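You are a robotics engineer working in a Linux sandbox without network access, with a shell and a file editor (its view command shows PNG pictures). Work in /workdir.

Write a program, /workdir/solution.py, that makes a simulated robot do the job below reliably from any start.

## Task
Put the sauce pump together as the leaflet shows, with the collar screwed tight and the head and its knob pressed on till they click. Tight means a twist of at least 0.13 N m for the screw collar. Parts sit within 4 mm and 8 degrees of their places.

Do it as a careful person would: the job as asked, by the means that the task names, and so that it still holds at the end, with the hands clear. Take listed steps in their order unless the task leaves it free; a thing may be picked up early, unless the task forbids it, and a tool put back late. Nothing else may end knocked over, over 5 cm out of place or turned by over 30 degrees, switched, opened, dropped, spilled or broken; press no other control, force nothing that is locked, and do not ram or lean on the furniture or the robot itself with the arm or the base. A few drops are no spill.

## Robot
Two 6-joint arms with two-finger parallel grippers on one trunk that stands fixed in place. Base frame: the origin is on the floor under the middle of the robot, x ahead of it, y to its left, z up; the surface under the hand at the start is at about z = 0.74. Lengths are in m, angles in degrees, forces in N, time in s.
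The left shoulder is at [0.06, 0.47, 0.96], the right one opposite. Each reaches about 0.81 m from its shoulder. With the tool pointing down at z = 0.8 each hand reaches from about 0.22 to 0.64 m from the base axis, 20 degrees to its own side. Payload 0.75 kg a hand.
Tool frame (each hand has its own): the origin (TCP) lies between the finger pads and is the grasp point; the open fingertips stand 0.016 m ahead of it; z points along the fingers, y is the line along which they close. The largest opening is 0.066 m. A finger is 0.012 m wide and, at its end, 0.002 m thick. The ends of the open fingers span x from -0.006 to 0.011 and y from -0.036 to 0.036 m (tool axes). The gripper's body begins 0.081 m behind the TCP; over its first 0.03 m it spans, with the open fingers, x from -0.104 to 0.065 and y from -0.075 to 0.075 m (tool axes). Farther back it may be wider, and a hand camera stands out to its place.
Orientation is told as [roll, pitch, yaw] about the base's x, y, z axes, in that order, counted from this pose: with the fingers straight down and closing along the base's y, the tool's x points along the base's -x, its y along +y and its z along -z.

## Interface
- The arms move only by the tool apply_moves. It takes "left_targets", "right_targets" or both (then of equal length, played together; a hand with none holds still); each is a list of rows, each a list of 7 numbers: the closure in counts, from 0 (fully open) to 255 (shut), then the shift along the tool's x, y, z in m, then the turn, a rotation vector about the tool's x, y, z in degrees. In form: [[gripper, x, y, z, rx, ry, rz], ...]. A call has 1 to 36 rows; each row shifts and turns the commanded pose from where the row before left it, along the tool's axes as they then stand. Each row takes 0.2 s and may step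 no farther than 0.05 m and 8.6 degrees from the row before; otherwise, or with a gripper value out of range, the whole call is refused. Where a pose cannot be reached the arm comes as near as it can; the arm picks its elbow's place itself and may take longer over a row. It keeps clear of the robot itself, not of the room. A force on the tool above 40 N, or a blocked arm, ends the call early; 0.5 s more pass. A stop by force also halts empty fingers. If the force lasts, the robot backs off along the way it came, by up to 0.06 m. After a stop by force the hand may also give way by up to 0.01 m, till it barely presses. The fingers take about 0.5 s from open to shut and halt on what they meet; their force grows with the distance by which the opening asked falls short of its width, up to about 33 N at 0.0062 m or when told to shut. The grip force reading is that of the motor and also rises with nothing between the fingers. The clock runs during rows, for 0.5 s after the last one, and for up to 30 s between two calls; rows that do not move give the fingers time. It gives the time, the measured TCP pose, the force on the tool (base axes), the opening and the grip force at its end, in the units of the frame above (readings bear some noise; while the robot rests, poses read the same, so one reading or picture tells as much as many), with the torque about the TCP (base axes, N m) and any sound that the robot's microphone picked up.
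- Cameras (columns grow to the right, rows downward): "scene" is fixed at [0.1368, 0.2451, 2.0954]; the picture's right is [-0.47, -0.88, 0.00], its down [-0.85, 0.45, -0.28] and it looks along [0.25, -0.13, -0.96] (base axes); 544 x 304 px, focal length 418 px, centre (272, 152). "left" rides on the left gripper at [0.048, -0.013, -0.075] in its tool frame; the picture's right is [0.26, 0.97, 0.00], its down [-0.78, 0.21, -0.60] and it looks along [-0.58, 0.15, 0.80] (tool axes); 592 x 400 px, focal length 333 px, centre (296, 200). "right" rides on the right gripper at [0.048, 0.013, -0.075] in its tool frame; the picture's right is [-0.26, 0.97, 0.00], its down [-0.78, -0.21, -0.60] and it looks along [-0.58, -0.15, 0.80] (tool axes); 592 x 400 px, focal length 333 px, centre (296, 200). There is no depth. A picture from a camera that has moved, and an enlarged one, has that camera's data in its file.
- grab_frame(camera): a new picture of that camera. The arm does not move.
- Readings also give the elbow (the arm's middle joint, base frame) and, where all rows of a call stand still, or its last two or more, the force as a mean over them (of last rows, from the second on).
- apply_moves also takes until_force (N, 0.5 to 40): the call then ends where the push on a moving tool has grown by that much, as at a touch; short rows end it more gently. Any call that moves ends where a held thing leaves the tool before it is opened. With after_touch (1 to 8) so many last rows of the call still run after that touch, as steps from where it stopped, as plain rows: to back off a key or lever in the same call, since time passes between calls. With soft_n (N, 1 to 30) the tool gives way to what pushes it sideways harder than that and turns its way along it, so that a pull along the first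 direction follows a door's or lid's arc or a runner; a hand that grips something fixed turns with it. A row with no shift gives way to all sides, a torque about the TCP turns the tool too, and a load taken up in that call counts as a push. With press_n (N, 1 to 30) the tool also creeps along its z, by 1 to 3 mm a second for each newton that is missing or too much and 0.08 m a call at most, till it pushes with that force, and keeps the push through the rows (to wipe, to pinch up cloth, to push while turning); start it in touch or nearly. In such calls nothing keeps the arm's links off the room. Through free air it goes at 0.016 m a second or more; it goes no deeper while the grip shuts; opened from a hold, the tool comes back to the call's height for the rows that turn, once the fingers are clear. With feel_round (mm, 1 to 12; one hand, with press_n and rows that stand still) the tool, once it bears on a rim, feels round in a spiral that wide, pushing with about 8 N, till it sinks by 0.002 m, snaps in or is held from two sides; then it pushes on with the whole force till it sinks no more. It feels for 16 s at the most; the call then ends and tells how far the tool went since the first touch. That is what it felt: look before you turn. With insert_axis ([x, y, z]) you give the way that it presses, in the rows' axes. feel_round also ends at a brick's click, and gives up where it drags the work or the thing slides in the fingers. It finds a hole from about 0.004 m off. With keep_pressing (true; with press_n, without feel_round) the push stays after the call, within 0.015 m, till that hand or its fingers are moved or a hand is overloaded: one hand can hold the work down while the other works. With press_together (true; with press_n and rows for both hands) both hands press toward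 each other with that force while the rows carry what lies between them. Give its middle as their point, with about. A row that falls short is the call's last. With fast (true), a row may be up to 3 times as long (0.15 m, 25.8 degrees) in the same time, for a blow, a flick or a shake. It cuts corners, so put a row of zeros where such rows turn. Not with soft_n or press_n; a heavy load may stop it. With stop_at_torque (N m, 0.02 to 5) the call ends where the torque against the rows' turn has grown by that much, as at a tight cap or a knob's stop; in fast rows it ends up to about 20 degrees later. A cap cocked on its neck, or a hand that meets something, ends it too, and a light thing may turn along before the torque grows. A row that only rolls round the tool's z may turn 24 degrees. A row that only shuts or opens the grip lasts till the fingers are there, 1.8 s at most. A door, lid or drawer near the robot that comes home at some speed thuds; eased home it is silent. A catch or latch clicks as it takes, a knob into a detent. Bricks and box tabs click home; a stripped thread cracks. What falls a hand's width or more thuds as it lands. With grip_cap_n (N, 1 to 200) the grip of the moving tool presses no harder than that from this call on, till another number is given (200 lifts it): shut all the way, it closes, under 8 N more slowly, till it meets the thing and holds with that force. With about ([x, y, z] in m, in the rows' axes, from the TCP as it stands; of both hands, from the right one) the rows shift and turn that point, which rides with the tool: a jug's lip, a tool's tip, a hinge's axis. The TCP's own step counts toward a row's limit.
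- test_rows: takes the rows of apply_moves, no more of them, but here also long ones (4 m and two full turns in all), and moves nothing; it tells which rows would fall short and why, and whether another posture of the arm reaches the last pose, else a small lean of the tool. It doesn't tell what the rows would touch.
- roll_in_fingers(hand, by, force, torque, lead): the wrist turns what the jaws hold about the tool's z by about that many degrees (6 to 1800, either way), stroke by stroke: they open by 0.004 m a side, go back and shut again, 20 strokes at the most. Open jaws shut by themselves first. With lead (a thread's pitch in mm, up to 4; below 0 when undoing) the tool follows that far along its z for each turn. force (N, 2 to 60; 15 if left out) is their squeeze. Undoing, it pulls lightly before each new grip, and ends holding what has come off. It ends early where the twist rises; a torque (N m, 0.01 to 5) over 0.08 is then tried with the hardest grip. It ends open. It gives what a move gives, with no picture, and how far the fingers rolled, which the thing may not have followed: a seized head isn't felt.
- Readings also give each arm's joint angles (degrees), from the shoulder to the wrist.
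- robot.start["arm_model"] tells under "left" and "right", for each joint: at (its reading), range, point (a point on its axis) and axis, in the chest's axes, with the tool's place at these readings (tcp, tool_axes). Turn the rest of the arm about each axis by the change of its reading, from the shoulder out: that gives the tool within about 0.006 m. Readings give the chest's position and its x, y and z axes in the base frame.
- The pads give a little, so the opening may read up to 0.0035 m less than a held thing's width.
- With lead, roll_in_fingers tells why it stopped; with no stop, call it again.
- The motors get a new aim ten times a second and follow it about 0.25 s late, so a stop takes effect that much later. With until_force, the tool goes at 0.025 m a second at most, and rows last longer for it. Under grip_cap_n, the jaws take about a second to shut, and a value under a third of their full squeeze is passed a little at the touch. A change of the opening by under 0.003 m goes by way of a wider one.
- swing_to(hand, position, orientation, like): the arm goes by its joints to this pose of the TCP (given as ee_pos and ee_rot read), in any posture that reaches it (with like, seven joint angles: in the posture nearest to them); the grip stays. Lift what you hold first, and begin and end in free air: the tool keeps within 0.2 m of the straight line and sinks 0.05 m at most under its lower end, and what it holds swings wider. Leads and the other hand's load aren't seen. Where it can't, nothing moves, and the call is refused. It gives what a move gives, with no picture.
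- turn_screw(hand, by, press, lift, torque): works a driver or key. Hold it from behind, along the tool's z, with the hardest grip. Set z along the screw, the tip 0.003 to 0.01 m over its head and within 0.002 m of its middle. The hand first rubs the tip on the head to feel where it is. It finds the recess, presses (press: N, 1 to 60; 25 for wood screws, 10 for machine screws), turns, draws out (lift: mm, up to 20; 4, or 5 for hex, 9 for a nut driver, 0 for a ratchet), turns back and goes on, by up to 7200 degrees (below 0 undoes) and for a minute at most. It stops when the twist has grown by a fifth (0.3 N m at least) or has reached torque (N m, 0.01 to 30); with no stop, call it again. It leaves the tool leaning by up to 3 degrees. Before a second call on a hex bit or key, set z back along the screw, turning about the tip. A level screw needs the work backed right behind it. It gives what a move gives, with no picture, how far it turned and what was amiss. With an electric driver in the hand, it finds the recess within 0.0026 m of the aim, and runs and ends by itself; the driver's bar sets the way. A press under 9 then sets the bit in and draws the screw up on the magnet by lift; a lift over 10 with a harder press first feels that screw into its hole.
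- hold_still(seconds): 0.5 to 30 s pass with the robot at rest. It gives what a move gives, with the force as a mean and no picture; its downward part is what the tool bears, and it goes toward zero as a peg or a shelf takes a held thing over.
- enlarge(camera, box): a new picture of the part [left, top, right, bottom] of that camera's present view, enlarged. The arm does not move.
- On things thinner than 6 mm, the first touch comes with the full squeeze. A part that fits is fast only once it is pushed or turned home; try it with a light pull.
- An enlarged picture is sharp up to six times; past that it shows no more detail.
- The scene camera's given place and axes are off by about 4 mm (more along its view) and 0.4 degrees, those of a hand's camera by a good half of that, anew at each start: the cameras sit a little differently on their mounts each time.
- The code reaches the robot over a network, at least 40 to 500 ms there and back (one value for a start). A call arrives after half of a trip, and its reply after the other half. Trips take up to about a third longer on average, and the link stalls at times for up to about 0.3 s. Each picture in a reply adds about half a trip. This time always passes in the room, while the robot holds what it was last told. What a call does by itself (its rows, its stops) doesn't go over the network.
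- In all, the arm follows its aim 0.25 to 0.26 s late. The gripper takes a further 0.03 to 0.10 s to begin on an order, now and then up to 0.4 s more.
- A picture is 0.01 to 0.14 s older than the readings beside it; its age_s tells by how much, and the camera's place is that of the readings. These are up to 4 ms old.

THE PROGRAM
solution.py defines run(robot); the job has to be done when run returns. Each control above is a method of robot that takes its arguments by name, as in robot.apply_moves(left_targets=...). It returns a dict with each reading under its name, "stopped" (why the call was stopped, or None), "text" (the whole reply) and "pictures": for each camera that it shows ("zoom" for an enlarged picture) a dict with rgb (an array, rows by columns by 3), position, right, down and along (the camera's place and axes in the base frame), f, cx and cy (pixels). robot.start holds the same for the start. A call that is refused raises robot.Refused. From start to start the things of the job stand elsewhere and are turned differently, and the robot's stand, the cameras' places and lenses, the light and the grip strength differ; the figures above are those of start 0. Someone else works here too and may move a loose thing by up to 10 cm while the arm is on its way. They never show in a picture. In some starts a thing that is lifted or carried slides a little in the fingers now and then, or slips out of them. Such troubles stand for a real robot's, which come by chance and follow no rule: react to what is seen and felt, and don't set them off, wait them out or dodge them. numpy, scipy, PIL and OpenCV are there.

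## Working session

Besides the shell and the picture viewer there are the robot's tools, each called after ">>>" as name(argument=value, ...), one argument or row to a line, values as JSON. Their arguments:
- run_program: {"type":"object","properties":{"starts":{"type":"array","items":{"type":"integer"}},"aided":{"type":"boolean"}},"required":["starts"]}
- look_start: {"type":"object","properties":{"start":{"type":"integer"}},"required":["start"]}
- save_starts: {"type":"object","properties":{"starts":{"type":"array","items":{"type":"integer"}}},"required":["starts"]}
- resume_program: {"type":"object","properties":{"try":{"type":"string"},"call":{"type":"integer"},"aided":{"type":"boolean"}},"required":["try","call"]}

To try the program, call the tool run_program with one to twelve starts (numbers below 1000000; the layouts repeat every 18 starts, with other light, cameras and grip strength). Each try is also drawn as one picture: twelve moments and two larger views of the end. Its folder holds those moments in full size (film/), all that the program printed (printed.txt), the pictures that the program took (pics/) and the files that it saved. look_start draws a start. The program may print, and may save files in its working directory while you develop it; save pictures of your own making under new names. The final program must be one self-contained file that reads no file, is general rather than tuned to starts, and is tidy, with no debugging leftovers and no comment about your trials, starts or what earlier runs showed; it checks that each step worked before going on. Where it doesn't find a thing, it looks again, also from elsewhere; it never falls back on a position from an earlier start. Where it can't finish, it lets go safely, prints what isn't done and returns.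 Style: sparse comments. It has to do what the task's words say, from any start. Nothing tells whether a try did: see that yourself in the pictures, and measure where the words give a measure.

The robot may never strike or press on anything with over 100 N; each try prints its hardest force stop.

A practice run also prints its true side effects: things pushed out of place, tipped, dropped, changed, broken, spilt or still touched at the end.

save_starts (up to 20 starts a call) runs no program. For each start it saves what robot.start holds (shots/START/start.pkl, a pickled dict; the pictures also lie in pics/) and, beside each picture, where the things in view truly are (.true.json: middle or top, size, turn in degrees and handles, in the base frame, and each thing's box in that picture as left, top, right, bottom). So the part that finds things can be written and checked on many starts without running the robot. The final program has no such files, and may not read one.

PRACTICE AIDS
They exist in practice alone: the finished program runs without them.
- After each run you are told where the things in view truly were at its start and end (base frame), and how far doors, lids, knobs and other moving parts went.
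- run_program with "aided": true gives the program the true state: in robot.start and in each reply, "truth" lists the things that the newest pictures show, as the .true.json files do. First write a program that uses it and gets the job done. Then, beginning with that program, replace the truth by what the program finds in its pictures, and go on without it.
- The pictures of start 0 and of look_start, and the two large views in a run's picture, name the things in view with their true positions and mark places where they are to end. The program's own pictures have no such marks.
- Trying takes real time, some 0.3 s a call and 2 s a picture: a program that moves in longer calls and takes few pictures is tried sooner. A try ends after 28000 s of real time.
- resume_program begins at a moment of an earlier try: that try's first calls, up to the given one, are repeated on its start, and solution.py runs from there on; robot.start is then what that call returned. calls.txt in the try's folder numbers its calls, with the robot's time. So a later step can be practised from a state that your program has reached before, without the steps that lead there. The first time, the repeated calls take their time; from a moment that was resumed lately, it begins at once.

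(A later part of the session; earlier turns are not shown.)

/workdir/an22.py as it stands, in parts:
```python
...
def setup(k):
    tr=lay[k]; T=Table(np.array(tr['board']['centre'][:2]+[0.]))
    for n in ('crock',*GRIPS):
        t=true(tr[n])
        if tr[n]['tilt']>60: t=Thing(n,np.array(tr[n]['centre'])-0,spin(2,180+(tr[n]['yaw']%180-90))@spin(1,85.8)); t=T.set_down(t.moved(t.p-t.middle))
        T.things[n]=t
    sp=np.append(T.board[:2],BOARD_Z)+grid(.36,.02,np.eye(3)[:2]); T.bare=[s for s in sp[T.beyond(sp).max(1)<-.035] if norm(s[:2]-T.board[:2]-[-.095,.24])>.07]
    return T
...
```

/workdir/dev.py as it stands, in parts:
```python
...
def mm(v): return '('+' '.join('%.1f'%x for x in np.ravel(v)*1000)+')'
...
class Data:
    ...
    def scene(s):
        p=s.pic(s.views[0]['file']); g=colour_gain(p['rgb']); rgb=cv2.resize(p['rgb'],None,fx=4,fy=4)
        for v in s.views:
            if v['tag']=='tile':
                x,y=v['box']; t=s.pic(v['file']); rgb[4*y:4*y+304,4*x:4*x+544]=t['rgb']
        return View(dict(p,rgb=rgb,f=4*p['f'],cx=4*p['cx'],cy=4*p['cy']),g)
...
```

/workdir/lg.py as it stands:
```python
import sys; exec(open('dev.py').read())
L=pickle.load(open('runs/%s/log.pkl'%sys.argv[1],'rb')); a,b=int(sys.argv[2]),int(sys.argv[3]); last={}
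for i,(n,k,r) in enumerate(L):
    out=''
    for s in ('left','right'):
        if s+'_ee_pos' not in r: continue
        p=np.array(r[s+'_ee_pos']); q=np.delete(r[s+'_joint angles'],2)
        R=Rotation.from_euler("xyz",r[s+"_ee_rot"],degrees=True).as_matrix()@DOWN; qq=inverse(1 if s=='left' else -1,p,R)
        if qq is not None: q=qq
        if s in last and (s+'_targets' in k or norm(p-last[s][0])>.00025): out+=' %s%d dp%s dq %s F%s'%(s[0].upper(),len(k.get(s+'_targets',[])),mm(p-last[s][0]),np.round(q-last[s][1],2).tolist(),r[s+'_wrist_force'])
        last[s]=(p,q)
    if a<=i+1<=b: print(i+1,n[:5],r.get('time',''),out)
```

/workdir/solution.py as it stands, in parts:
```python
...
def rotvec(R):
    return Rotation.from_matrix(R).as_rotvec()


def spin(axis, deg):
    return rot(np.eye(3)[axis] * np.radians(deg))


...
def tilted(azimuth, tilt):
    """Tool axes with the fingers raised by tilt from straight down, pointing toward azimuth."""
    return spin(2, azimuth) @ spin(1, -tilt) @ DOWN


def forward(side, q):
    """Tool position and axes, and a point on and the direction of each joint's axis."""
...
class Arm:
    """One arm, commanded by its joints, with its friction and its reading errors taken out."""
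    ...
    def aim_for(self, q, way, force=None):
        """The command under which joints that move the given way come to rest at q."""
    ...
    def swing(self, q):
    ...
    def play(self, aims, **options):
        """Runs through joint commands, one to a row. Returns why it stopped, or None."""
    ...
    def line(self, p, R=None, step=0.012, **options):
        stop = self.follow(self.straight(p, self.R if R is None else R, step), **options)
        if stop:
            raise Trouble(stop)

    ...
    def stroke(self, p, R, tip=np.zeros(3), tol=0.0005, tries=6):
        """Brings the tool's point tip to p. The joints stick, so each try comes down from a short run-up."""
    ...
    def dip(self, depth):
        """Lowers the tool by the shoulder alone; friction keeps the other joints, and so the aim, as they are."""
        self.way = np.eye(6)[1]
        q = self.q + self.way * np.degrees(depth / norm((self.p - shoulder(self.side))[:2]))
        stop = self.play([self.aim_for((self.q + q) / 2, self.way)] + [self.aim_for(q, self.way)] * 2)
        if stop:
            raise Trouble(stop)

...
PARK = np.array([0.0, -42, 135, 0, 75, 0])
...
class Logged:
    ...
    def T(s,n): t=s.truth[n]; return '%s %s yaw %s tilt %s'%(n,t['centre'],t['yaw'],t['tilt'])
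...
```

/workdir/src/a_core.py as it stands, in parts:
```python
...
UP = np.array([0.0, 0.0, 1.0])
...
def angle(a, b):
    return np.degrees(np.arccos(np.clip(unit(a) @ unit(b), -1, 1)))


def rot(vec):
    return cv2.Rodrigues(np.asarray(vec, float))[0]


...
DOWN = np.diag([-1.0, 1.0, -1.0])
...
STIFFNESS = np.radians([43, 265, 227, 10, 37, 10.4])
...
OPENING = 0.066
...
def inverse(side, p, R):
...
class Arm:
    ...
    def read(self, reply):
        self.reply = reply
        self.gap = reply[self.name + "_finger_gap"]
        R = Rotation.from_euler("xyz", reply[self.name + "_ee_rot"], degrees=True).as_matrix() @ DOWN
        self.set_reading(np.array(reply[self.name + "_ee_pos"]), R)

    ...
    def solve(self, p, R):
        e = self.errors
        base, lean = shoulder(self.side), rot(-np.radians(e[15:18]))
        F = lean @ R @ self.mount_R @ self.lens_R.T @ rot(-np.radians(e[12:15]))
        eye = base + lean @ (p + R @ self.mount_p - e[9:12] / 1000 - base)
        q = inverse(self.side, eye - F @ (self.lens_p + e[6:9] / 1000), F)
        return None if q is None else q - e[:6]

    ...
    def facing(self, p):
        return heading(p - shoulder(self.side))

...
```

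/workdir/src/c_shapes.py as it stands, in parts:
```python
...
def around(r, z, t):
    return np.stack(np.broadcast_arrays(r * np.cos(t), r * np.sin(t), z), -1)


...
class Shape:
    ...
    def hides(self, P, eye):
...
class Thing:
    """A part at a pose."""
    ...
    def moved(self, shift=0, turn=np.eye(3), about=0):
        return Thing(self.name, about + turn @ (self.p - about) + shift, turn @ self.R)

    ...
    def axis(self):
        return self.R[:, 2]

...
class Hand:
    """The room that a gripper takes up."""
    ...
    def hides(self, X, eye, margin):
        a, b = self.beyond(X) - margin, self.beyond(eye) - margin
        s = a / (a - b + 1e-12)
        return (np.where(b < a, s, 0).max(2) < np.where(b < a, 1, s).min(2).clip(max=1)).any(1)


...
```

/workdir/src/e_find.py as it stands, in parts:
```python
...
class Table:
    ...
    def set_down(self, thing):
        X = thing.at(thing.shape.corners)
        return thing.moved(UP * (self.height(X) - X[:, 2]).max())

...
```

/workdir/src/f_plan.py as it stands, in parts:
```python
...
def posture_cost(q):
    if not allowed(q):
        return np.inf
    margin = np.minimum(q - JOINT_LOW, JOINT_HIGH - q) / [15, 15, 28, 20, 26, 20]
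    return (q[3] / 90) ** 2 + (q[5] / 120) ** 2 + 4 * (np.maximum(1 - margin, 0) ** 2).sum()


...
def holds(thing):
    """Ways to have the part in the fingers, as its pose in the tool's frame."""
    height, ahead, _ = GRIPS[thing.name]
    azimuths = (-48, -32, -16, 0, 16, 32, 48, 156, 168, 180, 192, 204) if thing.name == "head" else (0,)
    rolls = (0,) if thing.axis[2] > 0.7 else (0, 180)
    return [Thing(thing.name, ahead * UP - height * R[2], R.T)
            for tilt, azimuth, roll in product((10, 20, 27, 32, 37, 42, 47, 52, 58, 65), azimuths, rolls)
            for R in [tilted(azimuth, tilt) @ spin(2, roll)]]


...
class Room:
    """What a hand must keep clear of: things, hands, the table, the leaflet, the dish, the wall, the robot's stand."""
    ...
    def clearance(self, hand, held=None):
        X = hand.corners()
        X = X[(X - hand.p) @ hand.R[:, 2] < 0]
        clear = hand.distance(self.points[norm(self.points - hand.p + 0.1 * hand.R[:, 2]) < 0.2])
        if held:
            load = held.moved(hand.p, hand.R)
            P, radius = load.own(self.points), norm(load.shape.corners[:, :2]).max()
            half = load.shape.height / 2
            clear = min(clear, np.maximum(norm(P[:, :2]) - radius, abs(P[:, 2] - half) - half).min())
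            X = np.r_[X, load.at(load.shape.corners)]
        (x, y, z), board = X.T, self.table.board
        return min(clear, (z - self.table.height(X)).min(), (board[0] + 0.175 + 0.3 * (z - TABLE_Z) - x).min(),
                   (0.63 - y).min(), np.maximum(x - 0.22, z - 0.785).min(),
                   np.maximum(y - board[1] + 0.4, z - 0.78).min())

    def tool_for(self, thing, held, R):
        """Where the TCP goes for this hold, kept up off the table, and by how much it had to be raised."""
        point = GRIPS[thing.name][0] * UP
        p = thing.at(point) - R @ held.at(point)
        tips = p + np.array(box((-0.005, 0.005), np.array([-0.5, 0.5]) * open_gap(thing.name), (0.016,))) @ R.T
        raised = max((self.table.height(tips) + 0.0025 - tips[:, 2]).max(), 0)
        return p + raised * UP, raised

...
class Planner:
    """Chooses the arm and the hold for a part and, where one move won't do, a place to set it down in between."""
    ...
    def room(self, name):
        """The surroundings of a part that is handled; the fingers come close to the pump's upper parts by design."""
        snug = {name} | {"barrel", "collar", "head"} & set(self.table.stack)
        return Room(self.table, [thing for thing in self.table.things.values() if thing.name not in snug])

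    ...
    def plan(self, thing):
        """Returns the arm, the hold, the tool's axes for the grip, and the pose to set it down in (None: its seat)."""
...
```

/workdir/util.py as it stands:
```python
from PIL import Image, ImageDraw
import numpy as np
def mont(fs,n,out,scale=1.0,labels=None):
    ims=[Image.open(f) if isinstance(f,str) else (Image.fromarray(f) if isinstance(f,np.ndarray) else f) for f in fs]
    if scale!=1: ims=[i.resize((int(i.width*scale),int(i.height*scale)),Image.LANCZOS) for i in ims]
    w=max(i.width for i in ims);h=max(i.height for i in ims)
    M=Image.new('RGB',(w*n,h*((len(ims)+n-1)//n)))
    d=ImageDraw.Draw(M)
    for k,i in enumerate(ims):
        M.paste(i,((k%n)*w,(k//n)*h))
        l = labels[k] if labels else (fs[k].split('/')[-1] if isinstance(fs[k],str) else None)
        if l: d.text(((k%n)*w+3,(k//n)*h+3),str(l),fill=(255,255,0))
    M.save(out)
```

View /workdir/runs/027_start2/film.png

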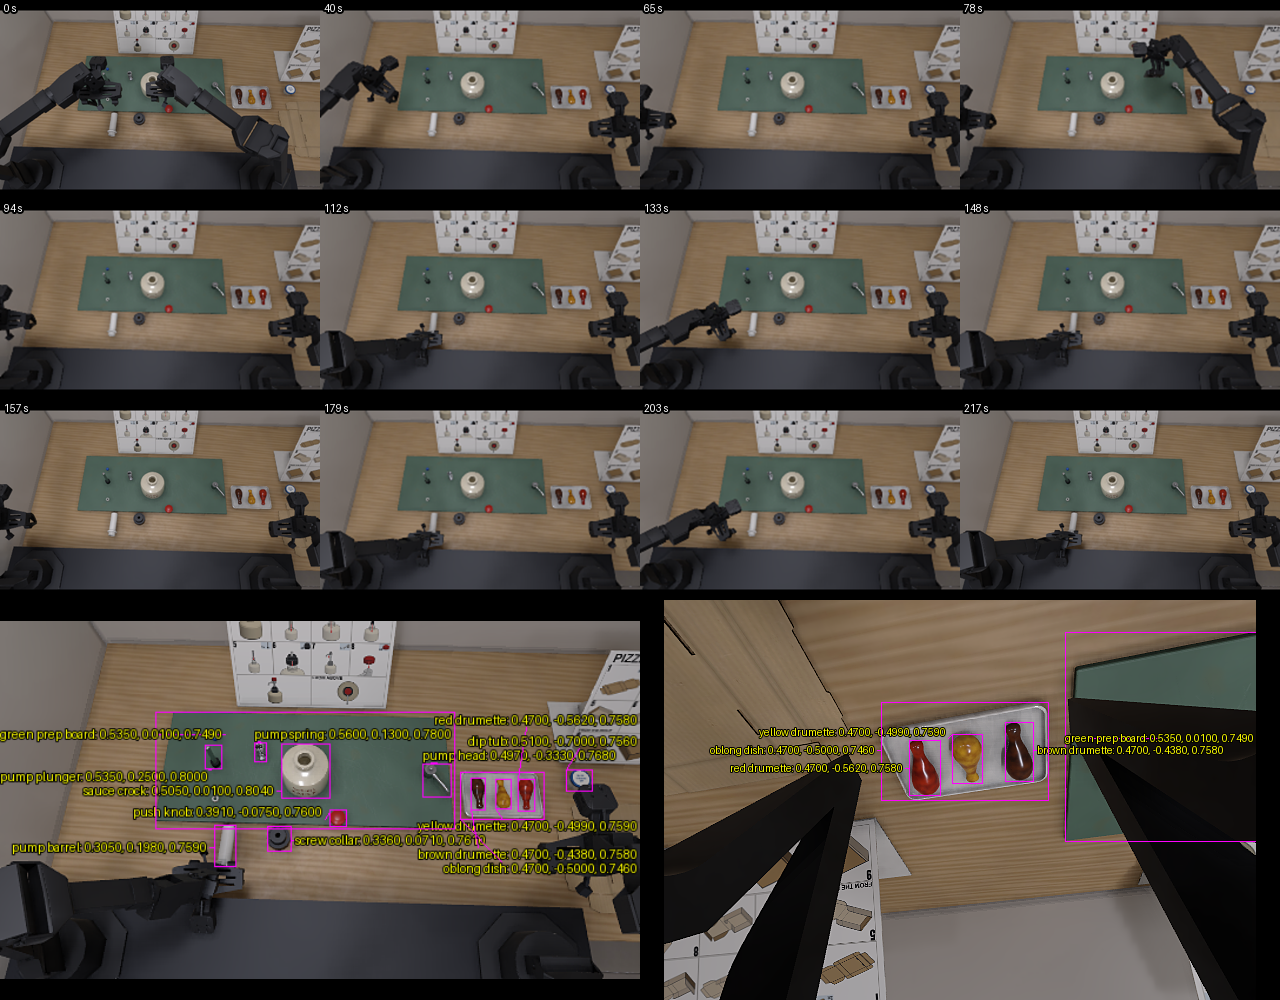

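```bash
cd /workdir && cat src/[a-f]_*.py > solution.py && cat >> solution.py <<'E'

import re
def run(robot):
    arm=Arm(robot,'left'); arm.swing(PARK)
    p0,R0=forward(1,arm.aim)[:2]
    def test(poses):
        rows=[];p,R=p0,R0
        for p1,R1 in poses:
            rows.append([0]+(R.T@(p1-p)).tolist()+np.degrees(rotvec(R.T@R1)).tolist()); p,R=p1,R1
        try: return robot.test_rows(left_targets=rows)['text']
        except robot.Refused as e: return 'REF '+str(e)
    f=open('probe.txt','w')
    for x,y in [(.10,.15),(.14,.15),(.18,.15),(.21,.15),(.24,.15),(.27,.15),(.18,.0),(.22,.0),(.22,.28),(.26,.35),(.28,.47)]:
        R=tilted(-90,0)
        poses=[(np.array([.3,.3,.95]),tilted(-45,0)),(np.array([x,y,.95]),R)]+[(np.array([x,y,z]),R) for z in np.arange(.93,.70,-.02)]
        print(x,y,test(poses)[:700].replace('\n',' | '),file=f,flush=True)
    for x,y,t in [(.249,.189,23),(.249,.189,10),(.27,.189,23),(.30,.189,23),(.249,.10,23)]:
        R=spin(1,-t)@tilted(-180,0)
        poses=[(np.array([.3,.3,.95]),tilted(-90,0)),(np.array([x,y,.9]),tilted(-170,0)),(np.array([x,y,.85]),R)]+[(np.array([x,y,z]),R) for z in np.arange(.83,.70,-.01)]
        print(x,y,t,test(poses)[:700].replace('\n',' | '),file=f,flush=True)
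E
```

```text
(no output)
```

>>> run_program(
  starts=[2],
  aided=true,
)

```text
start 2: the program crashed; ended at 0 s after 0 calls; force stops 0; side effects: none; picture: runs/028_start2/film.png
truly, at the start (base frame, m): pump barrel middle [0.305, 0.197, 0.759], turned -87.0 degrees; valve ball middle [0.609, 0.26, 0.758], turned 96.0 degrees; pump spring middle [0.56, 0.13, 0.78], turned -56.0 degrees; pump plunger middle [0.535, 0.25, 0.8], turned -90.0 degrees; screw collar middle [0.336, 0.071, 0.761], turned -162.0 degrees; pump head middle [0.497, -0.333, 0.768], turned -53.0 degrees; push knob middle [0.391, -0.075, 0.76], turned -163.0 degrees; sauce crock middle [0.505, 0.01, 0.804], turned -90.0 degrees; green prep board middle [0.535, 0.01, 0.749], turned -90.0 degrees
truly, at the end (base frame, m): pump barrel middle [0.305, 0.197, 0.759], turned -87.0 degrees; valve ball middle [0.609, 0.26, 0.758], turned 96.0 degrees; pump spring middle [0.56, 0.13, 0.78], turned -56.0 degrees; pump plunger middle [0.535, 0.25, 0.8], turned -90.0 degrees; screw collar middle [0.336, 0.071, 0.761], turned -162.0 degrees; pump head middle [0.497, -0.333, 0.768], turned -53.0 degrees; push knob middle [0.391, -0.075, 0.76], turned -163.0 degrees; sauce crock middle [0.505, 0.01, 0.804], turned -90.0 degrees; green prep board middle [0.535, 0.01, 0.749], turned -90.0 degrees
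Traceback (most recent call last):
  File "solution.py", line 1142, in run
    arm=Arm(robot,'left'); arm.swing(PARK)
                                     ^^^^
NameError: name 'PARK' is not defined
```

```bash
cd /workdir && sed -i 's/arm.swing(PARK)$/arm.swing(np.array([0.0, -42, 135, 0, 75, 0]))/' solution.py && tail -22 solution.py | head -4
```

```text
        self.cost = cost
        return choice

import re
```

>>> run_program(
  starts=[2],
  aided=true,
)

```text
start 2: the program ran to its end; ended at 6 s after 17 calls; force stops 0; side effects: none; picture: runs/029_start2/film.png
truly, at the start (base frame, m): pump barrel middle [0.305, 0.197, 0.759], turned -87.0 degrees; valve ball middle [0.609, 0.26, 0.758], turned 96.0 degrees; pump spring middle [0.56, 0.13, 0.78], turned -56.0 degrees; pump plunger middle [0.535, 0.25, 0.8], turned -90.0 degrees; screw collar middle [0.336, 0.071, 0.761], turned -162.0 degrees; pump head middle [0.497, -0.333, 0.768], turned -53.0 degrees; push knob middle [0.391, -0.075, 0.76], turned -163.0 degrees; sauce crock middle [0.505, 0.01, 0.804], turned -90.0 degrees; green prep board middle [0.535, 0.01, 0.749], turned -90.0 degrees
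truly, at the end (base frame, m): pump barrel middle [0.305, 0.197, 0.759], turned -87.0 degrees; valve ball middle [0.609, 0.26, 0.758], turned 96.0 degrees; pump spring middle [0.56, 0.13, 0.78], turned -56.0 degrees; pump plunger middle [0.535, 0.25, 0.8], turned -90.0 degrees; screw collar middle [0.336, 0.071, 0.761], turned -162.0 degrees; pump head middle [0.497, -0.333, 0.768], turned -53.0 degrees; push knob middle [0.391, -0.075, 0.76], turned -163.0 degrees; sauce crock middle [0.505, 0.01, 0.804], turned -90.0 degrees; green prep board middle [0.535, 0.01, 0.749], turned -90.0 degrees
```

```bash
cd /workdir && cut -c1-330 runs/029_start2/probe.txt
```

```text
0.1 0.15 left hand would fall short: row 8, 9, 10, 11, 12, 13, 14 (row 8: the arm would meet the robot's body; short by 0.023 m and 0.0 degrees; no clear posture reaches the last pose from here)
0.14 0.15 left hand would fall short: row 8, 9, 10, 11, 12, 13, 14 (row 8: the arm would meet the robot's body; short by 0.023 m and 0.0 degrees; no clear posture reaches the last pose from here)
0.18 0.15 left hand would fall short: row 8, 9, 10, 11, 12, 13, 14 (row 8: the arm would meet the robot's body; short by 0.023 m and 0.0 degrees; no clear posture reaches the last pose from here)
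0.21 0.15 left hand would fall short: row 8, 9, 10, 11, 12, 13, 14 (row 8: the arm would meet the robot's body; short by 0.023 m and 0.0 degrees; no clear posture reaches the last pose from here; it does with the tool turned by [0.0, 30.0, 0.0] degrees about the base axes)
0.24 0.15 left hand would fall short: row 12, 13, 14 (row 12: the arm would meet the robot's body; short by 0.014 m and 0.0 degrees; no clear posture reaches the last pose from here; it does with the tool turned by [0.0, 15.0, 0.0] degrees about the base axes)
0.27 0.15 every row is in reach
0.18 0.0 left hand would fall short: row 8, 9, 10, 11, 12, 13, 14 (row 8: the arm would meet the robot's body; short by 0.023 m and 0.0 degrees; no clear posture reaches the last pose from here)
0.22 0.0 left hand would fall short: row 8, 9, 10, 11, 12, 13, 14 (row 8: the arm would meet the robot's body; short by 0.004 m and 0.0 degrees; no clear posture reaches the last pose from here; it does with the tool turned by [0.0, 30.0, 0.0] degrees about the base axes)
0.22 0.28 left hand would fall short: row 8, 9, 10, 11, 12, 13, 14 (row 8: the arm would meet the robot's body; short by 0.005 m and 0.0 degrees; no clear posture reaches the last pose from here; it does with the tool turned by [0.0, 30.0, 0.0] degrees about the base axes)
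0.26 0.35 every row is in reach
0.28 0.47 every row is in reach
0.249 0.189 23 left hand would fall short: row 9, 10, 11, 12, 13, 14, 15, 16 (row 9: the arm would meet the robot's body; short by 0.009 m and 0.0 degrees; no clear posture reaches the last pose from here)
0.249 0.189 10 left hand would fall short: row 12, 13, 14, 15, 16 (row 12: the arm would meet the robot's body; short by 0.011 m and 0.0 degrees; no clear posture reaches the last pose from here; it does with the tool turned by [0.0, 30.0, 0.0] degrees about the base axes)
0.27 0.189 23 left hand would fall short: row 9, 10, 11, 12, 13, 14, 15, 16 (row 9: the arm would meet the robot's body; short by 0.01 m and 0.0 degrees; no clear posture reaches the last pose from here)
0.3 0.189 23 left hand would fall short: row 9, 10, 11, 12, 13, 14, 15, 16 (row 9: the arm would meet the robot's body; short by 0.01 m and 0.0 degrees; no clear posture reaches the last pose from here; it does with the tool turned by [-20.0, 21.0, -8.0] degrees about the base axes)
0.249 0.1 23 left hand would fall short: row 9, 10, 11, 12, 13, 14, 15, 16 (row 9: the arm would meet the robot's body; short by 0.01 m and 0.0 degrees; no clear posture reaches the last pose from here)
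```

```bash
cd /workdir && python3 - <<'E'
import re
s=open('src/f_plan.py').read()
s=s.replace("np.maximum(x - 0.22, z - 0.785).min()","np.maximum(x - 0.188, z - 0.833).min()")
s=s.replace('''    rolls = (0,) if thing.axis[2] > 0.7 else (0, 180)
''','''    tilts, rolls = [10, 20, 27, 32, 37, 42, 47, 52, 58, 65], [0]
    if thing.axis[2] < 0.7:
        tilts, rolls = tilts + [72, 78, 84, 90], [0, 180]
''').replace("product((10, 20, 27, 32, 37, 42, 47, 52, 58, 65), azimuths, rolls)","product(tilts, azimuths, rolls)")
open('src/f_plan.py','w').write(s)
E
cat > an24.py <<'E'
exec(open('an22.py').read().split("if __name__")[0])
for k in (2,9,10):
  for flip in (0,180):
    T=setup(k); b=T.things['barrel']; T.things['barrel']=T.set_down(b.moved(0,spin(2,flip),b.middle)); P=Planner(T,arms); t0=time.time()
    try:
        arm,held,R,goal=P.plan(T.things['barrel']); p=P.room('barrel').tool_for(T.things['barrel'],held,R)[0]
        print(k,flip,T.things['barrel'].axis,arm.name,'%.0f'%angle(held.axis,-UP),'%.1f'%P.cost,goal and goal.p,np.round(arm.solve(p,R)),'%.0fs'%(time.time()-t0))
    except Trouble as e: print(k,flip,T.things['barrel'].axis,e)
E
OMP_NUM_THREADS=1 python3 an24.py; python3 - <<'E'
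import json,glob
for k in (9,10):
    print(glob.glob('/workdir/shots/%d/pics/*scene.png'%k))
E
```

```text
2 0 [-0.9959 -0.0522  0.0732] left 90 5.3 None [ 52.  22. 122.   6.  39.  51.] 1s
2 180 [0.9959 0.0522 0.0732] left 65 4.5 None [36. 38. 94. 14. 65. 31.] 2s
9 0 [-0.9899 -0.1215  0.0732] left 90 4.7 None [ 60.  29. 107.   5.  45.  63.] 1s
9 180 [0.9899 0.1215 0.0732] left 78 5.1 None [  47.   37.   92.    8.   55. -131.] 2s
10 0 [-0.9587  0.2749  0.0732] left 78 4.8 None [ 45.  21. 125.  -8.  28.  36.] 1s
10 180 [ 0.9587 -0.2749  0.0732] left 58 3.9 None [34. 53. 65.  8. 88. 15.] 1s
['/workdir/shots/9/pics/000_scene.png']
['/workdir/shots/10/pics/000_scene.png']
```

```bash
cd /workdir && cat > an25.py <<'E'
exec(open('an22.py').read().split("if __name__")[0])
for k in (0,1,3,9):
    T=setup(k); c=T.things['crock'].p; mouth=c+.128*UP; room=Room(T,[T.things['crock'],Thing('barrel',c+.016*UP)])
    for arm in arms:
        out=[]
        for far,az,tilt,roll in product((.12,.15,.18),range(-60,61,15),range(10,66,5),range(0,360,15)):
            R=tilted(arm.facing(mouth)+az,tilt)@spin(2,roll)
            d=-UP@R@arm.mount_R
            if abs(d[0]/d[2])>.75 or abs(d[1]/d[2])>.48: continue
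            p=mouth+far*UP-R@arm.mount_p; q=arm.solve(p,R); cost=posture_cost(q)
            if cost<np.inf:
                h=Hand(arm.side,p,R,OPENING)
                if h.hides(mouth+around(.015,0,np.arange(6)),mouth+far*UP,.001).any() if False else Hand(arm.side,p,R,OPENING,2).hides(mouth+around(.015,0,np.arange(6)),mouth+far*UP,.001).any(): continue
                if room.clearance(h)>.03: out.append((round(cost,1),far,az,tilt,roll,np.round(q).tolist()))
        print(k,arm.name,len(out),sorted(out)[:2])
E
OMP_NUM_THREADS=1 python3 an25.py
```

```text
0 left 443 [(np.float64(0.7), 0.15, 0, 40, 255, [42.0, 42.0, 55.0, 4.0, 43.0, 99.0]), (np.float64(0.8), 0.15, -30, 40, 210, [39.0, 44.0, 53.0, 29.0, 53.0, 101.0])]
0 right 327 [(np.float64(0.8), 0.15, 30, 50, 150, [40.0, 47.0, 52.0, 41.0, 46.0, 93.0]), (np.float64(0.8), 0.15, 30, 55, 150, [39.0, 47.0, 54.0, 49.0, 42.0, 85.0])]
1 left 695 [(np.float64(0.2), 0.15, -45, 35, 255, [29.0, 42.0, 53.0, 31.0, 66.0, 42.0]), (np.float64(0.3), 0.15, -45, 25, 240, [30.0, 41.0, 52.0, 21.0, 72.0, 62.0])]
1 right 0 []
3 left 171 [(np.float64(1.1), 0.12, -30, 55, 195, [36.0, 52.0, 50.0, 49.0, 40.0, 100.0]), (np.float64(1.1), 0.12, -30, 60, 195, [36.0, 53.0, 52.0, 59.0, 37.0, 92.0])]
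3 right 107 [(np.float64(1.4), 0.15, 15, 55, 150, [40.0, 52.0, 45.0, 30.0, 33.0, 113.0]), (np.float64(1.5), 0.15, 15, 55, 165, [41.0, 50.0, 48.0, 30.0, 31.0, 128.0])]
9 left 708 [(np.float64(0.1), 0.15, -60, 25, 255, [21.0, 35.0, 62.0, 24.0, 75.0, 31.0]), (np.float64(0.1), 0.18, -60, 25, 255, [21.0, 35.0, 57.0, 24.0, 79.0, 33.0])]
9 right 0 []
```

```bash
cd /workdir && python3 lg.py 027_start1 63 99 | cut -c1-150; python3 lg.py 027_start1 162 190 | cut -c1-150
```

```text
63 apply 119.3  L1 dp(-2.1 -1.1 -12.1) dq [-0.05, -0.3, 2.85, 0.8, -2.7, 0.14] F[7.3, -5.5, 1.5] R0 dp(0.0 -0.1 -1.7) dq [-0.0, 0.07, 0.15, 0.01, -0.0
64 apply 120.9  L5 dp(1.7 0.4 -4.2) dq [-0.1, -0.15, 1.18, -0.09, -1.62, -0.03] F[1.2, -0.2, 1.3] R0 dp(0.1 0.0 -0.4) dq [-0.01, 0.02, 0.04, 0.02, -0.
65 apply 122.5  L5 dp(-4.0 -2.2 1.7) dq [0.43, -0.55, 0.64, -0.02, -0.23, 0.6] F[0.8, -0.4, 1.7] R0 dp(0.2 -0.1 -0.3) dq [-0.05, 0.09, -0.09, 0.09, 0.
66 apply 124.1  L5 dp(2.8 0.6 -1.5) dq [-0.24, 0.53, -0.63, 0.07, 0.2, -0.15] F[0.4, -0.1, 1.9] R0 dp(0.0 0.0 -0.4) dq [0.04, 0.01, 0.02, -0.15, -0.04
67 apply 125.9  L6 dp(0.5 0.0 -1.7) dq [0.02, -0.02, 0.4, -0.14, -0.56, 0.05] F[0.9, -0.2, 1.3] R0 dp(0.2 0.1 -0.4) dq [-0.01, 0.06, -0.02, 0.01, -0.0
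68 apply 126.6  L1 dp(-0.5 0.4 -0.6) dq [-0.02, 0.09, -0.09, 0.06, 0.3, -0.02] F[-2.0, 2.5, -2.7]
69 enlar  
70 hold_ 127.8 
71 apply 129.6  L5 dp(1.8 -0.8 0.4) dq [0.03, 0.4, -0.75, -0.24, 0.28, 0.12] F[1.8, -0.7, 2.2] R0 dp(-0.1 -0.2 -0.2) dq [0.01, -0.09, 0.2, -0.02, -0.1
72 apply 131.3  L6 dp(0.5 2.3 -0.9) dq [-0.25, -0.54, 1.16, 0.13, -1.01, -0.6] F[-2.5, 2.0, -1.0] R0 dp(0.1 0.0 -0.3) dq [-0.01, 0.02, 0.02, 0.02, -0.
73 apply 133.1  L6 dp(-2.8 -0.8 -0.5) dq [0.26, -0.32, 0.62, -0.07, -0.2, 0.28] F[0.2, -0.7, 2.3] R0 dp(-0.1 -0.1 -0.4) dq [-0.0, -0.04, 0.14, 0.03, -
74 apply 134.9  L6 dp(1.4 -0.6 -0.3) dq [-0.04, 0.28, -0.39, -0.0, 0.01, -0.04] F[0.3, -0.1, 1.1]
75 apply 136.7  L6 dp(0.5 0.2 1.8) dq [-0.14, 0.16, -0.65, 0.3, 0.66, -0.23] F[0.7, 0.4, 1.9] R0 dp(0.0 0.0 -0.3) dq [0.0, 0.0, 0.06, 0.02, -0.05, -0.
76 apply 138.5  L6 dp(-0.1 -0.7 0.1) dq [0.06, -0.01, 0.02, -0.0, -0.13, 0.24] F[0.4, -1.4, 2.4] R0 dp(0.3 0.3 -0.1) dq [0.02, 0.07, -0.1, -0.07, -0.0
77 apply 139.3  L1 dp(-0.3 0.1 0.3) dq [-0.01, 0.08, -0.23, 0.07, 0.35, -0.12] F[-5.0, 3.4, -2.2]
78 enlar  
79 hold_ 140.5  L0 dp(0.1 0.0 0.3) dq [-0.0, -0.06, 0.07, -0.02, -0.11, -0.0] F[-4.2, 2.7, -2.8]
80 apply 142.2  L5 dp(-0.3 0.7 1.3) dq [0.02, -0.25, 0.18, -0.16, -0.02, 0.17] F[1.4, -0.3, 1.4]
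81 apply 143.8  L5 dp(0.0 1.3 -2.0) dq [-0.07, -0.22, 0.77, -0.1, -0.63, -0.04] F[0.7, 0.3, 2.0]
82 apply 145.5  L6 dp(-1.2 -1.6 0.3) dq [0.22, 0.08, -0.22, -0.06, 0.23, 0.24] F[0.7, -0.4, 1.5]
83 apply 147.3  L6 dp(-0.2 -2.0 -0.3) dq [0.32, 0.47, -0.79, -0.47, 0.58, 0.4] F[0.6, 0.2, 2.1]
84 apply 149.1  L6 dp(0.6 3.0 0.0) dq [-0.35, -0.5, 0.89, 0.23, -0.6, -0.53] F[0.1, -0.1, 0.9]
85 apply 150.9  L6 dp(-0.9 0.7 0.8) dq [-0.06, -0.14, 0.05, 0.2, 0.28, -0.22] F[0.3, 0.5, 1.4] R0 dp(0.0 0.0 -0.5) dq [0.02, -0.04, 0.16, -0.02, -0.17
86 apply 151.8  L1 dp(-0.6 0.5 -0.7) dq [0.01, 0.14, -0.19, -0.04, 0.46, 0.05] F[-0.9, 1.1, -1.3]
87 enlar  
88 hold_ 153.0  L0 dp(0.2 0.2 0.1) dq [-0.07, -0.01, -0.01, 0.13, -0.0, -0.12] F[0.4, -1.7, -0.3]
89 apply 154.7  L5 dp(-0.8 0.0 1.8) dq [0.04, -0.58, 0.75, 0.05, -0.69, 0.17] F[1.2, -1.0, 1.9]
90 apply 156.3  L5 dp(2.4 -2.9 -3.5) dq [0.16, 1.03, -1.1, -0.25, 0.19, 0.26] F[0.0, 0.0, 1.6]
91 apply 158.1  L6 dp(0.4 -0.3 0.1) dq [-0.03, 0.27, -0.52, 0.08, 0.45, -0.13] F[0.5, 0.7, 2.5]
92 apply 159.8  L6 dp(-0.5 -0.1 1.2) dq [0.05, -0.34, 0.42, -0.03, -0.39, 0.23] F[0.4, -0.3, 1.7]
93 apply 161.6  L6 dp(-0.3 1.8 -2.4) dq [-0.07, -0.09, 0.56, -0.16, -0.22, -0.28] F[-1.9, 1.6, -0.4]
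94 apply 163.4  L6 dp(1.5 0.4 2.7) dq [-0.26, -0.03, -0.42, 0.41, 0.18, -0.22] F[1.1, -0.8, 1.8]
95 apply 164.2  L1 dp(-0.2 0.2 -0.3) dq [-0.01, 0.01, 0.01, 0.02, 0.07, -0.01] F[-0.9, 0.6, -1.3]
96 enlar  
97 hold_ 165.4  L0 dp(-0.5 0.0 -0.2) dq [0.02, -0.01, 0.04, 0.05, 0.07, -0.09] F[-1.1, 2.1, -1.6]
98 apply 166.7  L3 dp(0.2 -1.4 -10.9) dq [0.12, 1.23, -0.21, -0.08, -0.0, 0.2] F[-3.2, 2.8, -0.8]
99 apply 170.9  L18 dp(-0.2 2.5 -83.6) dq [0.02, 2.9, 11.54, -0.59, -15.41, 1.08] F[1.4, -0.6, 1.1] R0 dp(0.0 0.1 -0.3) dq [0.03, -0.02, 0.1, -0.04, -
162 apply 290.6  L1 dp(-1.8 1.6 -9.9) dq [-0.52, 0.54, 0.83, 1.56, -0.2, -0.75] F[-3.1, 1.1, -0.4] R0 dp(0.4 0.1 0.0) dq [-0.02, 0.09, -0.16, -0.01, 0
163 apply 292.1  L5 dp(3.0 1.1 -5.8) dq [-0.34, 0.51, 0.27, 0.25, -0.83, -0.5] F[-1.0, 1.5, 0.1]
164 apply 293.9  L6 dp(-3.1 -2.7 -1.7) dq [0.57, -0.41, 1.07, -0.48, -1.07, 1.04] F[-1.6, 0.1, 0.6] R0 dp(0.2 0.1 -0.2) dq [-0.03, 0.12, -0.16, 0.07, 
165 apply 295.7  L6 dp(-0.3 1.5 1.1) dq [-0.15, -0.22, 0.15, 0.15, 0.19, -0.2] F[0.9, -0.8, 2.0]
166 apply 297.5  L6 dp(0.1 0.3 -0.2) dq [-0.16, 0.07, -0.09, 0.41, 0.16, -0.41] F[0.0, 1.4, 2.0]
167 apply 299.3  L6 dp(1.4 1.9 -0.1) dq [-0.3, 0.01, 0.01, 0.21, 0.02, -0.38] F[0.7, -0.6, 1.7]
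168 apply 301.1  L6 dp(1.1 -0.1 -1.6) dq [0.0, 0.27, -0.17, -0.18, -0.1, -0.03] F[-1.1, 0.8, 1.6]
169 apply 301.9  L1 dp(-0.5 0.0 -0.9) dq [-0.02, 0.1, -0.02, 0.14, 0.15, -0.16] F[-3.0, 1.4, -1.3]
170 enlar  
171 hold_ 303.1 
172 apply 304.9  L5 dp(1.2 -1.2 2.6) dq [-0.4, 0.71, -1.74, 1.25, 1.61, -0.44] F[0.2, 0.6, 1.5]
173 apply 306.7  L6 dp(0.0 -2.4 0.6) dq [0.3, -0.16, 0.25, -0.29, -0.75, 0.42] F[1.1, 0.0, 2.4]
174 apply 308.5  L6 dp(-0.7 1.9 0.7) dq [-0.09, -0.35, 0.44, -0.08, 0.01, -0.05] F[0.6, -0.4, 1.1]
175 apply 310.3  L6 dp(0.6 0.3 -3.2) dq [-0.15, 0.34, 0.01, 0.3, -0.1, -0.38] F[0.0, 0.7, 1.4]
176 apply 312.1  L6 dp(-1.2 -3.5 4.3) dq [0.39, 0.05, -0.9, -0.16, 0.69, 0.52] F[0.0, 0.9, 0.1]
177 apply 313.9  L6 dp(-0.9 3.3 0.5) dq [-0.24, -0.67, 1.06, 0.11, -0.39, -0.04] F[-0.3, -0.2, 1.1]
178 apply 314.8  L1 dp(-0.5 0.5 -0.3) dq [-0.02, 0.0, 0.01, 0.02, 0.2, -0.11] F[1.2, -1.1, -0.1]
179 enlar  
180 hold_ 316.0  L0 dp(0.6 -0.4 0.1) dq [-0.04, 0.02, -0.01, 0.14, -0.2, -0.12] F[3.0, -2.0, 1.1]
181 apply 317.8  L5 dp(-1.4 -2.3 -4.8) dq [0.13, -0.44, 1.9, 0.6, -2.35, -0.23] F[-3.8, 4.3, 0.3]
182 apply 319.5  L6 dp(0.9 0.2 4.6) dq [-0.05, -0.3, -0.3, -0.07, 0.21, -0.09] F[1.2, -0.6, 1.7] R0 dp(-0.1 0.4 0.0) dq [-0.02, -0.0, 0.09, 0.28, -0.1
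183 apply 321.3  L6 dp(0.0 -1.1 -1.3) dq [0.15, 0.39, -0.49, -0.22, 0.35, 0.38] F[-0.5, 1.2, 2.0] R0 dp(-0.2 0.1 -0.6) dq [-0.0, 0.05, 0.03, 0.09, 0.0
184 apply 323.1  L6 dp(0.8 0.5 1.5) dq [-0.11, 0.04, -0.36, 0.05, 0.34, -0.18] F[1.2, -0.4, 2.5] R0 dp(0.0 0.0 -0.3) dq [0.02, 0.05, -0.07, -0.11, 0.0
185 apply 324.9  L6 dp(1.5 1.5 -1.4) dq [-0.3, 0.05, 0.22, 0.31, -0.33, -0.37] F[-2.0, 2.3, 0.4] R0 dp(0.1 -0.2 -0.3) dq [-0.01, -0.05, 0.14, -0.01, -
186 apply 326.7  L6 dp(-0.1 1.0 -0.4) dq [-0.08, -0.07, 0.17, 0.03, 0.01, -0.09] F[0.4, -0.6, 1.0]
187 apply 327.5  L1 dp(-0.6 -0.2 -1.3) dq [0.03, 0.03, 0.19, 0.08, -0.13, 0.08] F[4.0, -2.8, 0.8]
188 enlar  
189 hold_ 328.7 
190 apply 330.4  L5 dp(0.3 -0.7 2.1) dq [-0.01, 0.24, -0.85, 0.09, 0.82, -0.03] F[0.4, -0.4, 1.5]
```

```bash
cd /workdir && cat > an26.py <<'E'
exec(open('dev.py').read())
L=pickle.load(open('runs/027_start1/log.pkl','rb'))
s='left';side=1;cmd=None
for i,(n,k,r) in enumerate(L):
    if n=='swing_to' and k['hand']==s: cmd=[np.array(k['position']),Rotation.from_euler('xyz',k['orientation'],degrees=True).as_matrix()@DOWN]
    for row in k.get(s+'_targets',[]): cmd=[cmd[0]+cmd[1]@row[1:4],cmd[1]@rot(np.radians(row[4:]))]
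    if s+'_ee_pos' not in r or cmd is None: continue
    p=np.array(r[s+'_ee_pos']); R=Rotation.from_euler("xyz",r[s+"_ee_rot"],degrees=True).as_matrix()@DOWN
    q=inverse(side,p,R); qc=inverse(side,*cmd)
    if 62<=i+1<=100 or 162<=i+1<=180:
        _,_,P,A=forward(side,q); tau=(A*(np.cross(p-P,r[s+'_wrist_force'])+r[s+'_moment'])).sum(1)
        qq=q-tau/STIFFNESS; pe,Re=forward(side,qq)[:2]
        print(i+1,n[:4],len(k.get(s+'_targets',[])),'q-cmd',np.round(q-qc,2),'p-cmd',mm(p-cmd[0]),'rot',np.round(np.degrees(rotvec(R@cmd[1].T)),2),'| eff',mm(pe-cmd[0]))
E
python3 an26.py | cut -c1-170
```

```text
63 appl 1 q-cmd [ 0.08  2.64  0.2  -0.05  0.46 -0.34] p-cmd (-0.9 -0.2 -28.1) rot [ 2.16  2.49 -0.41] | eff (-11.1 4.5 -35.3)
64 appl 5 q-cmd [-0.26  0.24 -0.01  0.2   0.31 -0.44] p-cmd (0.5 2.1 -2.7) rot [ 0.29  0.46 -0.14] | eff (-3.9 -1.3 -5.1)
65 appl 5 q-cmd [ 0.09 -0.33  0.56  0.14  0.25  0.02] p-cmd (-3.2 0.8 -0.5) rot [ 0.18  0.47 -0.07] | eff (-5.0 0.7 -3.7)
66 appl 5 q-cmd [-0.03 -0.05  0.14  0.18  0.48  0.02] p-cmd (-1.9 1.0 -1.0) rot [0.21 0.56 0.05] | eff (-2.9 1.0 -4.0)
67 appl 6 q-cmd [ 0.01 -0.08  0.49  0.03  0.01  0.14] p-cmd (-1.6 1.0 -2.3) rot [0.2  0.38 0.12] | eff (-4.8 -1.4 -4.6)
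68 appl 1 q-cmd [0.01 1.29 0.41 0.1  0.31 0.06] p-cmd (-1.8 0.9 -15.8) rot [1.15 1.65 0.04] | eff (-2.8 -7.8 -9.1)
70 hold 0 q-cmd [0.02 1.27 0.41 0.1  0.34 0.06] p-cmd (-1.9 0.9 -15.6) rot [1.15 1.65 0.04] | eff (-3.4 -4.9 -10.7)
71 appl 5 q-cmd [-0.02  0.54 -0.63  0.    0.72  0.22] p-cmd (0.1 0.1 -2.2) rot [0.34 0.55 0.22] | eff (-5.1 -2.0 -6.8)
72 appl 6 q-cmd [-0.26  0.35  0.18  0.04  0.   -0.22] p-cmd (1.1 2.2 -4.6) rot [0.35 0.4  0.05] | eff (4.2 -0.1 -1.0)
73 appl 6 q-cmd [-0.09  0.04  0.9  -0.03 -0.42 -0.08] p-cmd (-0.8 2.0 -5.6) rot [0.37 0.37 0.02] | eff (2.1 7.8 -9.6)
74 appl 6 q-cmd [-0.12  0.23  0.7  -0.07 -0.6  -0.14] p-cmd (0.5 1.4 -6.0) rot [ 0.29  0.18 -0.01] | eff (-1.1 0.8 -8.2)
75 appl 6 q-cmd [-0.26  0.39  0.18  0.2  -0.11 -0.4 ] p-cmd (1.1 1.7 -4.8) rot [ 0.22  0.4  -0.1 ] | eff (-4.2 -3.4 -8.1)
76 appl 6 q-cmd [-0.24  0.41  0.16  0.25 -0.25 -0.23] p-cmd (1.3 1.0 -4.8) rot [0.06 0.36 0.04] | eff (5.7 10.1 -9.5)
77 appl 1 q-cmd [-0.04  1.44  0.26  0.08  0.2  -0.1 ] p-cmd (-0.7 0.7 -16.3) rot [ 1.14  1.53 -0.05] | eff (8.5 0.2 -8.9)
79 hold 0 q-cmd [-0.04  1.38  0.33  0.07  0.09 -0.1 ] p-cmd (-0.6 0.7 -16.0) rot [ 1.09  1.44 -0.05] | eff (7.9 0.4 -7.9)
80 appl 5 q-cmd [-0.25  0.35 -0.14  0.26  0.19 -0.21] p-cmd (1.0 1.3 -2.8) rot [0.1  0.43 0.06] | eff (-3.7 -2.0 -5.6)
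81 appl 5 q-cmd [-0.37  0.16  0.38  0.26 -0.27 -0.29] p-cmd (1.4 2.5 -3.7) rot [0.04 0.32 0.12] | eff (-3.5 -2.0 -7.1)
82 appl 6 q-cmd [-0.21  0.17  0.32  0.23 -0.18 -0.08] p-cmd (0.4 1.4 -3.5) rot [0.03 0.37 0.15] | eff (-1.1 1.2 -6.2)
83 appl 6 q-cmd [ 0.13  0.61 -0.43 -0.23  0.37  0.37] p-cmd (0.0 -0.8 -3.8) rot [0.43 0.36 0.2 ] | eff (-3.7 -3.5 -7.5)
84 appl 6 q-cmd [-0.11  0.22  0.29 -0.13 -0.1  -0.01] p-cmd (0.4 1.6 -3.9) rot [0.36 0.24 0.09] | eff (0.5 2.4 -5.4)
85 appl 6 q-cmd [-0.16  0.05  0.4   0.02  0.15 -0.22] p-cmd (-0.6 2.4 -3.2) rot [ 0.41  0.43 -0.05] | eff (-3.9 -1.4 -5.3)
86 appl 1 q-cmd [-0.01  1.48  0.25 -0.05  0.37  0.12] p-cmd (-1.0 1.1 -16.7) rot [1.31 1.64 0.11] | eff (-2.0 -3.5 -13.7)
88 hold 0 q-cmd [-0.08  1.47  0.24  0.08  0.37  0.  ] p-cmd (-0.8 1.3 -16.6) rot [1.23 1.69 0.08] | eff (5.4 10.4 -16.2)
89 appl 5 q-cmd [-0.18 -0.57  1.19  0.21 -0.27 -0.13] p-cmd (-2.2 3.1 -1.6) rot [0.09 0.37 0.07] | eff (-3.3 5.5 -5.6)
90 appl 5 q-cmd [-0.04  0.1   0.45  0.05 -0.25  0.08] p-cmd (-0.5 0.7 -3.6) rot [0.13 0.29 0.12] | eff (-0.1 1.6 -6.0)
91 appl 6 q-cmd [-0.01  0.46 -0.1   0.09  0.15  0.03] p-cmd (-0.1 -0.1 -4.1) rot [0.24 0.46 0.04] | eff (-5.8 -6.1 -8.1)
92 appl 6 q-cmd [ 0.07  0.28  0.11  0.05 -0.12  0.28] p-cmd (-0.5 -0.7 -3.4) rot [0.06 0.31 0.2 ] | eff (-0.8 0.3 -6.2)
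93 appl 6 q-cmd [ 0.04  0.23  0.62 -0.11 -0.35  0.07] p-cmd (-0.8 0.7 -5.8) rot [0.38 0.34 0.02] | eff (0.1 -2.3 -4.0)
94 appl 6 q-cmd [-0.2   0.21  0.29  0.25 -0.23 -0.16] p-cmd (0.6 1.1 -3.7) rot [0.01 0.34 0.08] | eff (-1.2 2.2 -7.4)
95 appl 1 q-cmd [ 0.02  1.33  0.53  0.03 -0.11  0.1 ] p-cmd (-0.9 0.4 -16.4) rot [1.03 1.41 0.08] | eff (0.9 0.5 -13.9)
97 hold 0 q-cmd [ 0.03  1.31  0.57  0.08 -0.04  0.01] p-cmd (-1.4 0.4 -16.6) rot [ 1.07  1.5  -0.02] | eff (-5.7 -9.9 -12.5)
98 appl 3 q-cmd [ 0.15  0.36  0.3  -0.07 -0.19  0.31] p-cmd (-1.1 -0.7 -5.3) rot [0.28 0.39 0.14] | eff (1.3 -4.6 -2.0)
99 appl 18 q-cmd [-0.09  0.23 -0.18  0.2   0.43 -0.01] p-cmd (-0.5 0.8 -1.7) rot [0.15 0.49 0.14] | eff (-4.3 -0.5 -4.4)
100 appl 1 q-cmd [ 0.03  1.35  0.56  0.01 -0.24  0.12] p-cmd (-3.1 2.0 -16.6) rot [1.   1.34 0.08] | eff (-1.5 8.3 -16.6)
162 appl 1 q-cmd [ 0.28  0.39  0.27 -0.32 -0.22  0.38] p-cmd (-1.4 -1.1 -5.4) rot [0.45 0.26 0.08] | eff (7.7 5.0 -3.4)
163 appl 5 q-cmd [-0.28  0.68 -0.63 -0.09  0.33 -0.05] p-cmd (2.9 1.6 -3.2) rot [0.3  0.24 0.19] | eff (0.2 -5.0 -2.1)
164 appl 6 q-cmd [ 0.19  0.4   0.17 -0.58 -0.45  0.83] p-cmd (0.5 -0.4 -4.7) rot [ 0.39 -0.05  0.57] | eff (7.7 6.5 -5.0)
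165 appl 6 q-cmd [ 0.21  0.09  0.58 -0.65 -0.51  0.89] p-cmd (-0.5 0.5 -4.2) rot [ 0.46 -0.04  0.61] | eff (-1.5 2.5 -8.0)
166 appl 6 q-cmd [ 0.13  0.03  0.69 -0.36 -0.49  0.68] p-cmd (-1.0 0.7 -4.2) rot [0.31 0.14 0.53] | eff (-8.5 -8.8 -6.6)
167 appl 6 q-cmd [-0.15 -0.06  0.86 -0.14 -0.54  0.35] p-cmd (-0.1 2.6 -4.3) rot [0.22 0.22 0.53] | eff (-1.1 3.8 -7.4)
168 appl 6 q-cmd [-0.2   0.13  0.84 -0.26 -0.69  0.28] p-cmd (0.9 3.0 -5.9) rot [0.33 0.13 0.51] | eff (1.6 3.0 -7.9)
169 appl 1 q-cmd [ 0.02  1.42  0.54  0.06 -0.17  0.1 ] p-cmd (-1.7 0.7 -17.3) rot [0.99 1.5  0.09] | eff (5.7 3.4 -13.2)
171 hold 0 q-cmd [ 0.01  1.42  0.5   0.06 -0.13  0.08] p-cmd (-1.6 0.8 -17.1) rot [0.99 1.5  0.09] | eff (0.2 -0.3 -14.7)
172 appl 5 q-cmd [-0.3   0.54 -0.17 -0.15  0.24  0.15] p-cmd (1.9 2.9 -4.6) rot [0.45 0.45 0.39] | eff (-2.3 -1.9 -6.7)
173 appl 6 q-cmd [-0.16  0.59 -0.26 -0.33 -0.15  0.38] p-cmd (2.8 1.3 -4.2) rot [0.31 0.04 0.5 ] | eff (-2.7 -2.5 -8.4)
174 appl 6 q-cmd [-0.24  0.32  0.03 -0.47 -0.17  0.38] p-cmd (2.7 2.8 -3.4) rot [ 0.42 -0.03  0.56] | eff (1.3 2.5 -5.2)
175 appl 6 q-cmd [-0.41  0.61  0.07 -0.24 -0.3   0.02] p-cmd (3.5 3.5 -6.3) rot [0.42 0.18 0.44] | eff (-0.1 -1.1 -8.0)
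176 appl 6 q-cmd [-0.07  0.71 -0.8  -0.37  0.35  0.46] p-cmd (2.6 0.4 -2.6) rot [0.37 0.12 0.42] | eff (-2.1 -6.7 -2.0)
177 appl 6 q-cmd [-0.28  0.1   0.12 -0.27  0.08  0.47] p-cmd (1.6 3.3 -1.9) rot [0.32 0.21 0.68] | eff (3.8 6.5 -3.7)
178 appl 1 q-cmd [-0.08  1.46  0.31 -0.05  0.08  0.08] p-cmd (-0.7 1.7 -16.5) rot [1.12 1.5  0.14] | eff (-1.2 3.4 -17.0)
180 hold 0 q-cmd [-0.12  1.48  0.31  0.09 -0.11 -0.04] p-cmd (-0.1 1.3 -16.4) rot [0.92 1.39 0.11] | eff (-4.9 2.2 -20.1)
```

```bash
cd /workdir && cat src/[a-f]_*.py > solution.py && cat >> solution.py <<'E'

import pickle
def run(robot):
    rng=np.random.default_rng(int(robot.start['left_ee_pos'][0]*1e4)); log=[]
    arm=Arm(robot,'left'); Arm(robot,'right').swing(np.array([0.0, -42, 135, 0, 75, 0]))
    target=np.array([.505,.01,.89]) if robot.start['left_ee_pos'][0]>.34 else np.array([.505,.11,.89])
    R=tilted(arm.facing(target)+8,27); tip=R.T@np.array([0,0,-.09])
    arm.swing(arm.solve(target+.03*UP-R@tip,R))
    def at(): return arm.p+arm.R@tip
    def joints(shift):
        p,_,P,A=forward(1,arm.q)
        J=np.radians(np.r_[np.cross(A,at()-P).T/[[.0002],[.0002],[.002]],A.T[:2]/np.radians(.7),np.eye(6)/np.radians([.4,.01,.6,1,1,1])])
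        return np.linalg.lstsq(J,np.r_[shift[:2]/.0002,np.zeros(9)],rcond=None)[0]
    for rep in range(12):
        mode=rep%3
        p=target+np.r_[rng.normal(0,.0015,2),0]
        arm.line(p+.008*UP-R@tip,R); arm.stroke(p,R,tip,tries=1); log.append((mode,'stroke',at()-p))
        extra=np.zeros(6)
        for k in range(6):
            dq=joints(p-at())
            if mode==0:
                extra+=.5*dq*(k>0); arm.play([arm.aim_for(arm.q+dq+extra,np.zeros(6))]*4)
            elif mode==1:
                way=np.clip(dq/[.08,9,.2,.15,.15,.2],-1,1)*.7
                arm.play([arm.aim_for(arm.q+dq,way)]*2+[arm.aim_for(arm.q+dq,0*way)])
            else:
                way=np.clip(dq/[.08,9,.2,.15,.15,.2],-1,1)*.35
                arm.play([arm.aim_for(arm.q+dq,way)]*6+[arm.aim_for(arm.q+dq,0*way)])
            log.append((mode,k,at()-p))
        a=at(); arm.dip(.012); log.append((mode,'dip',at()-a))
    pickle.dump(log,open('x.pkl','wb'))
E
python3 -m py_compile solution.py
```

```text
(no output)
```

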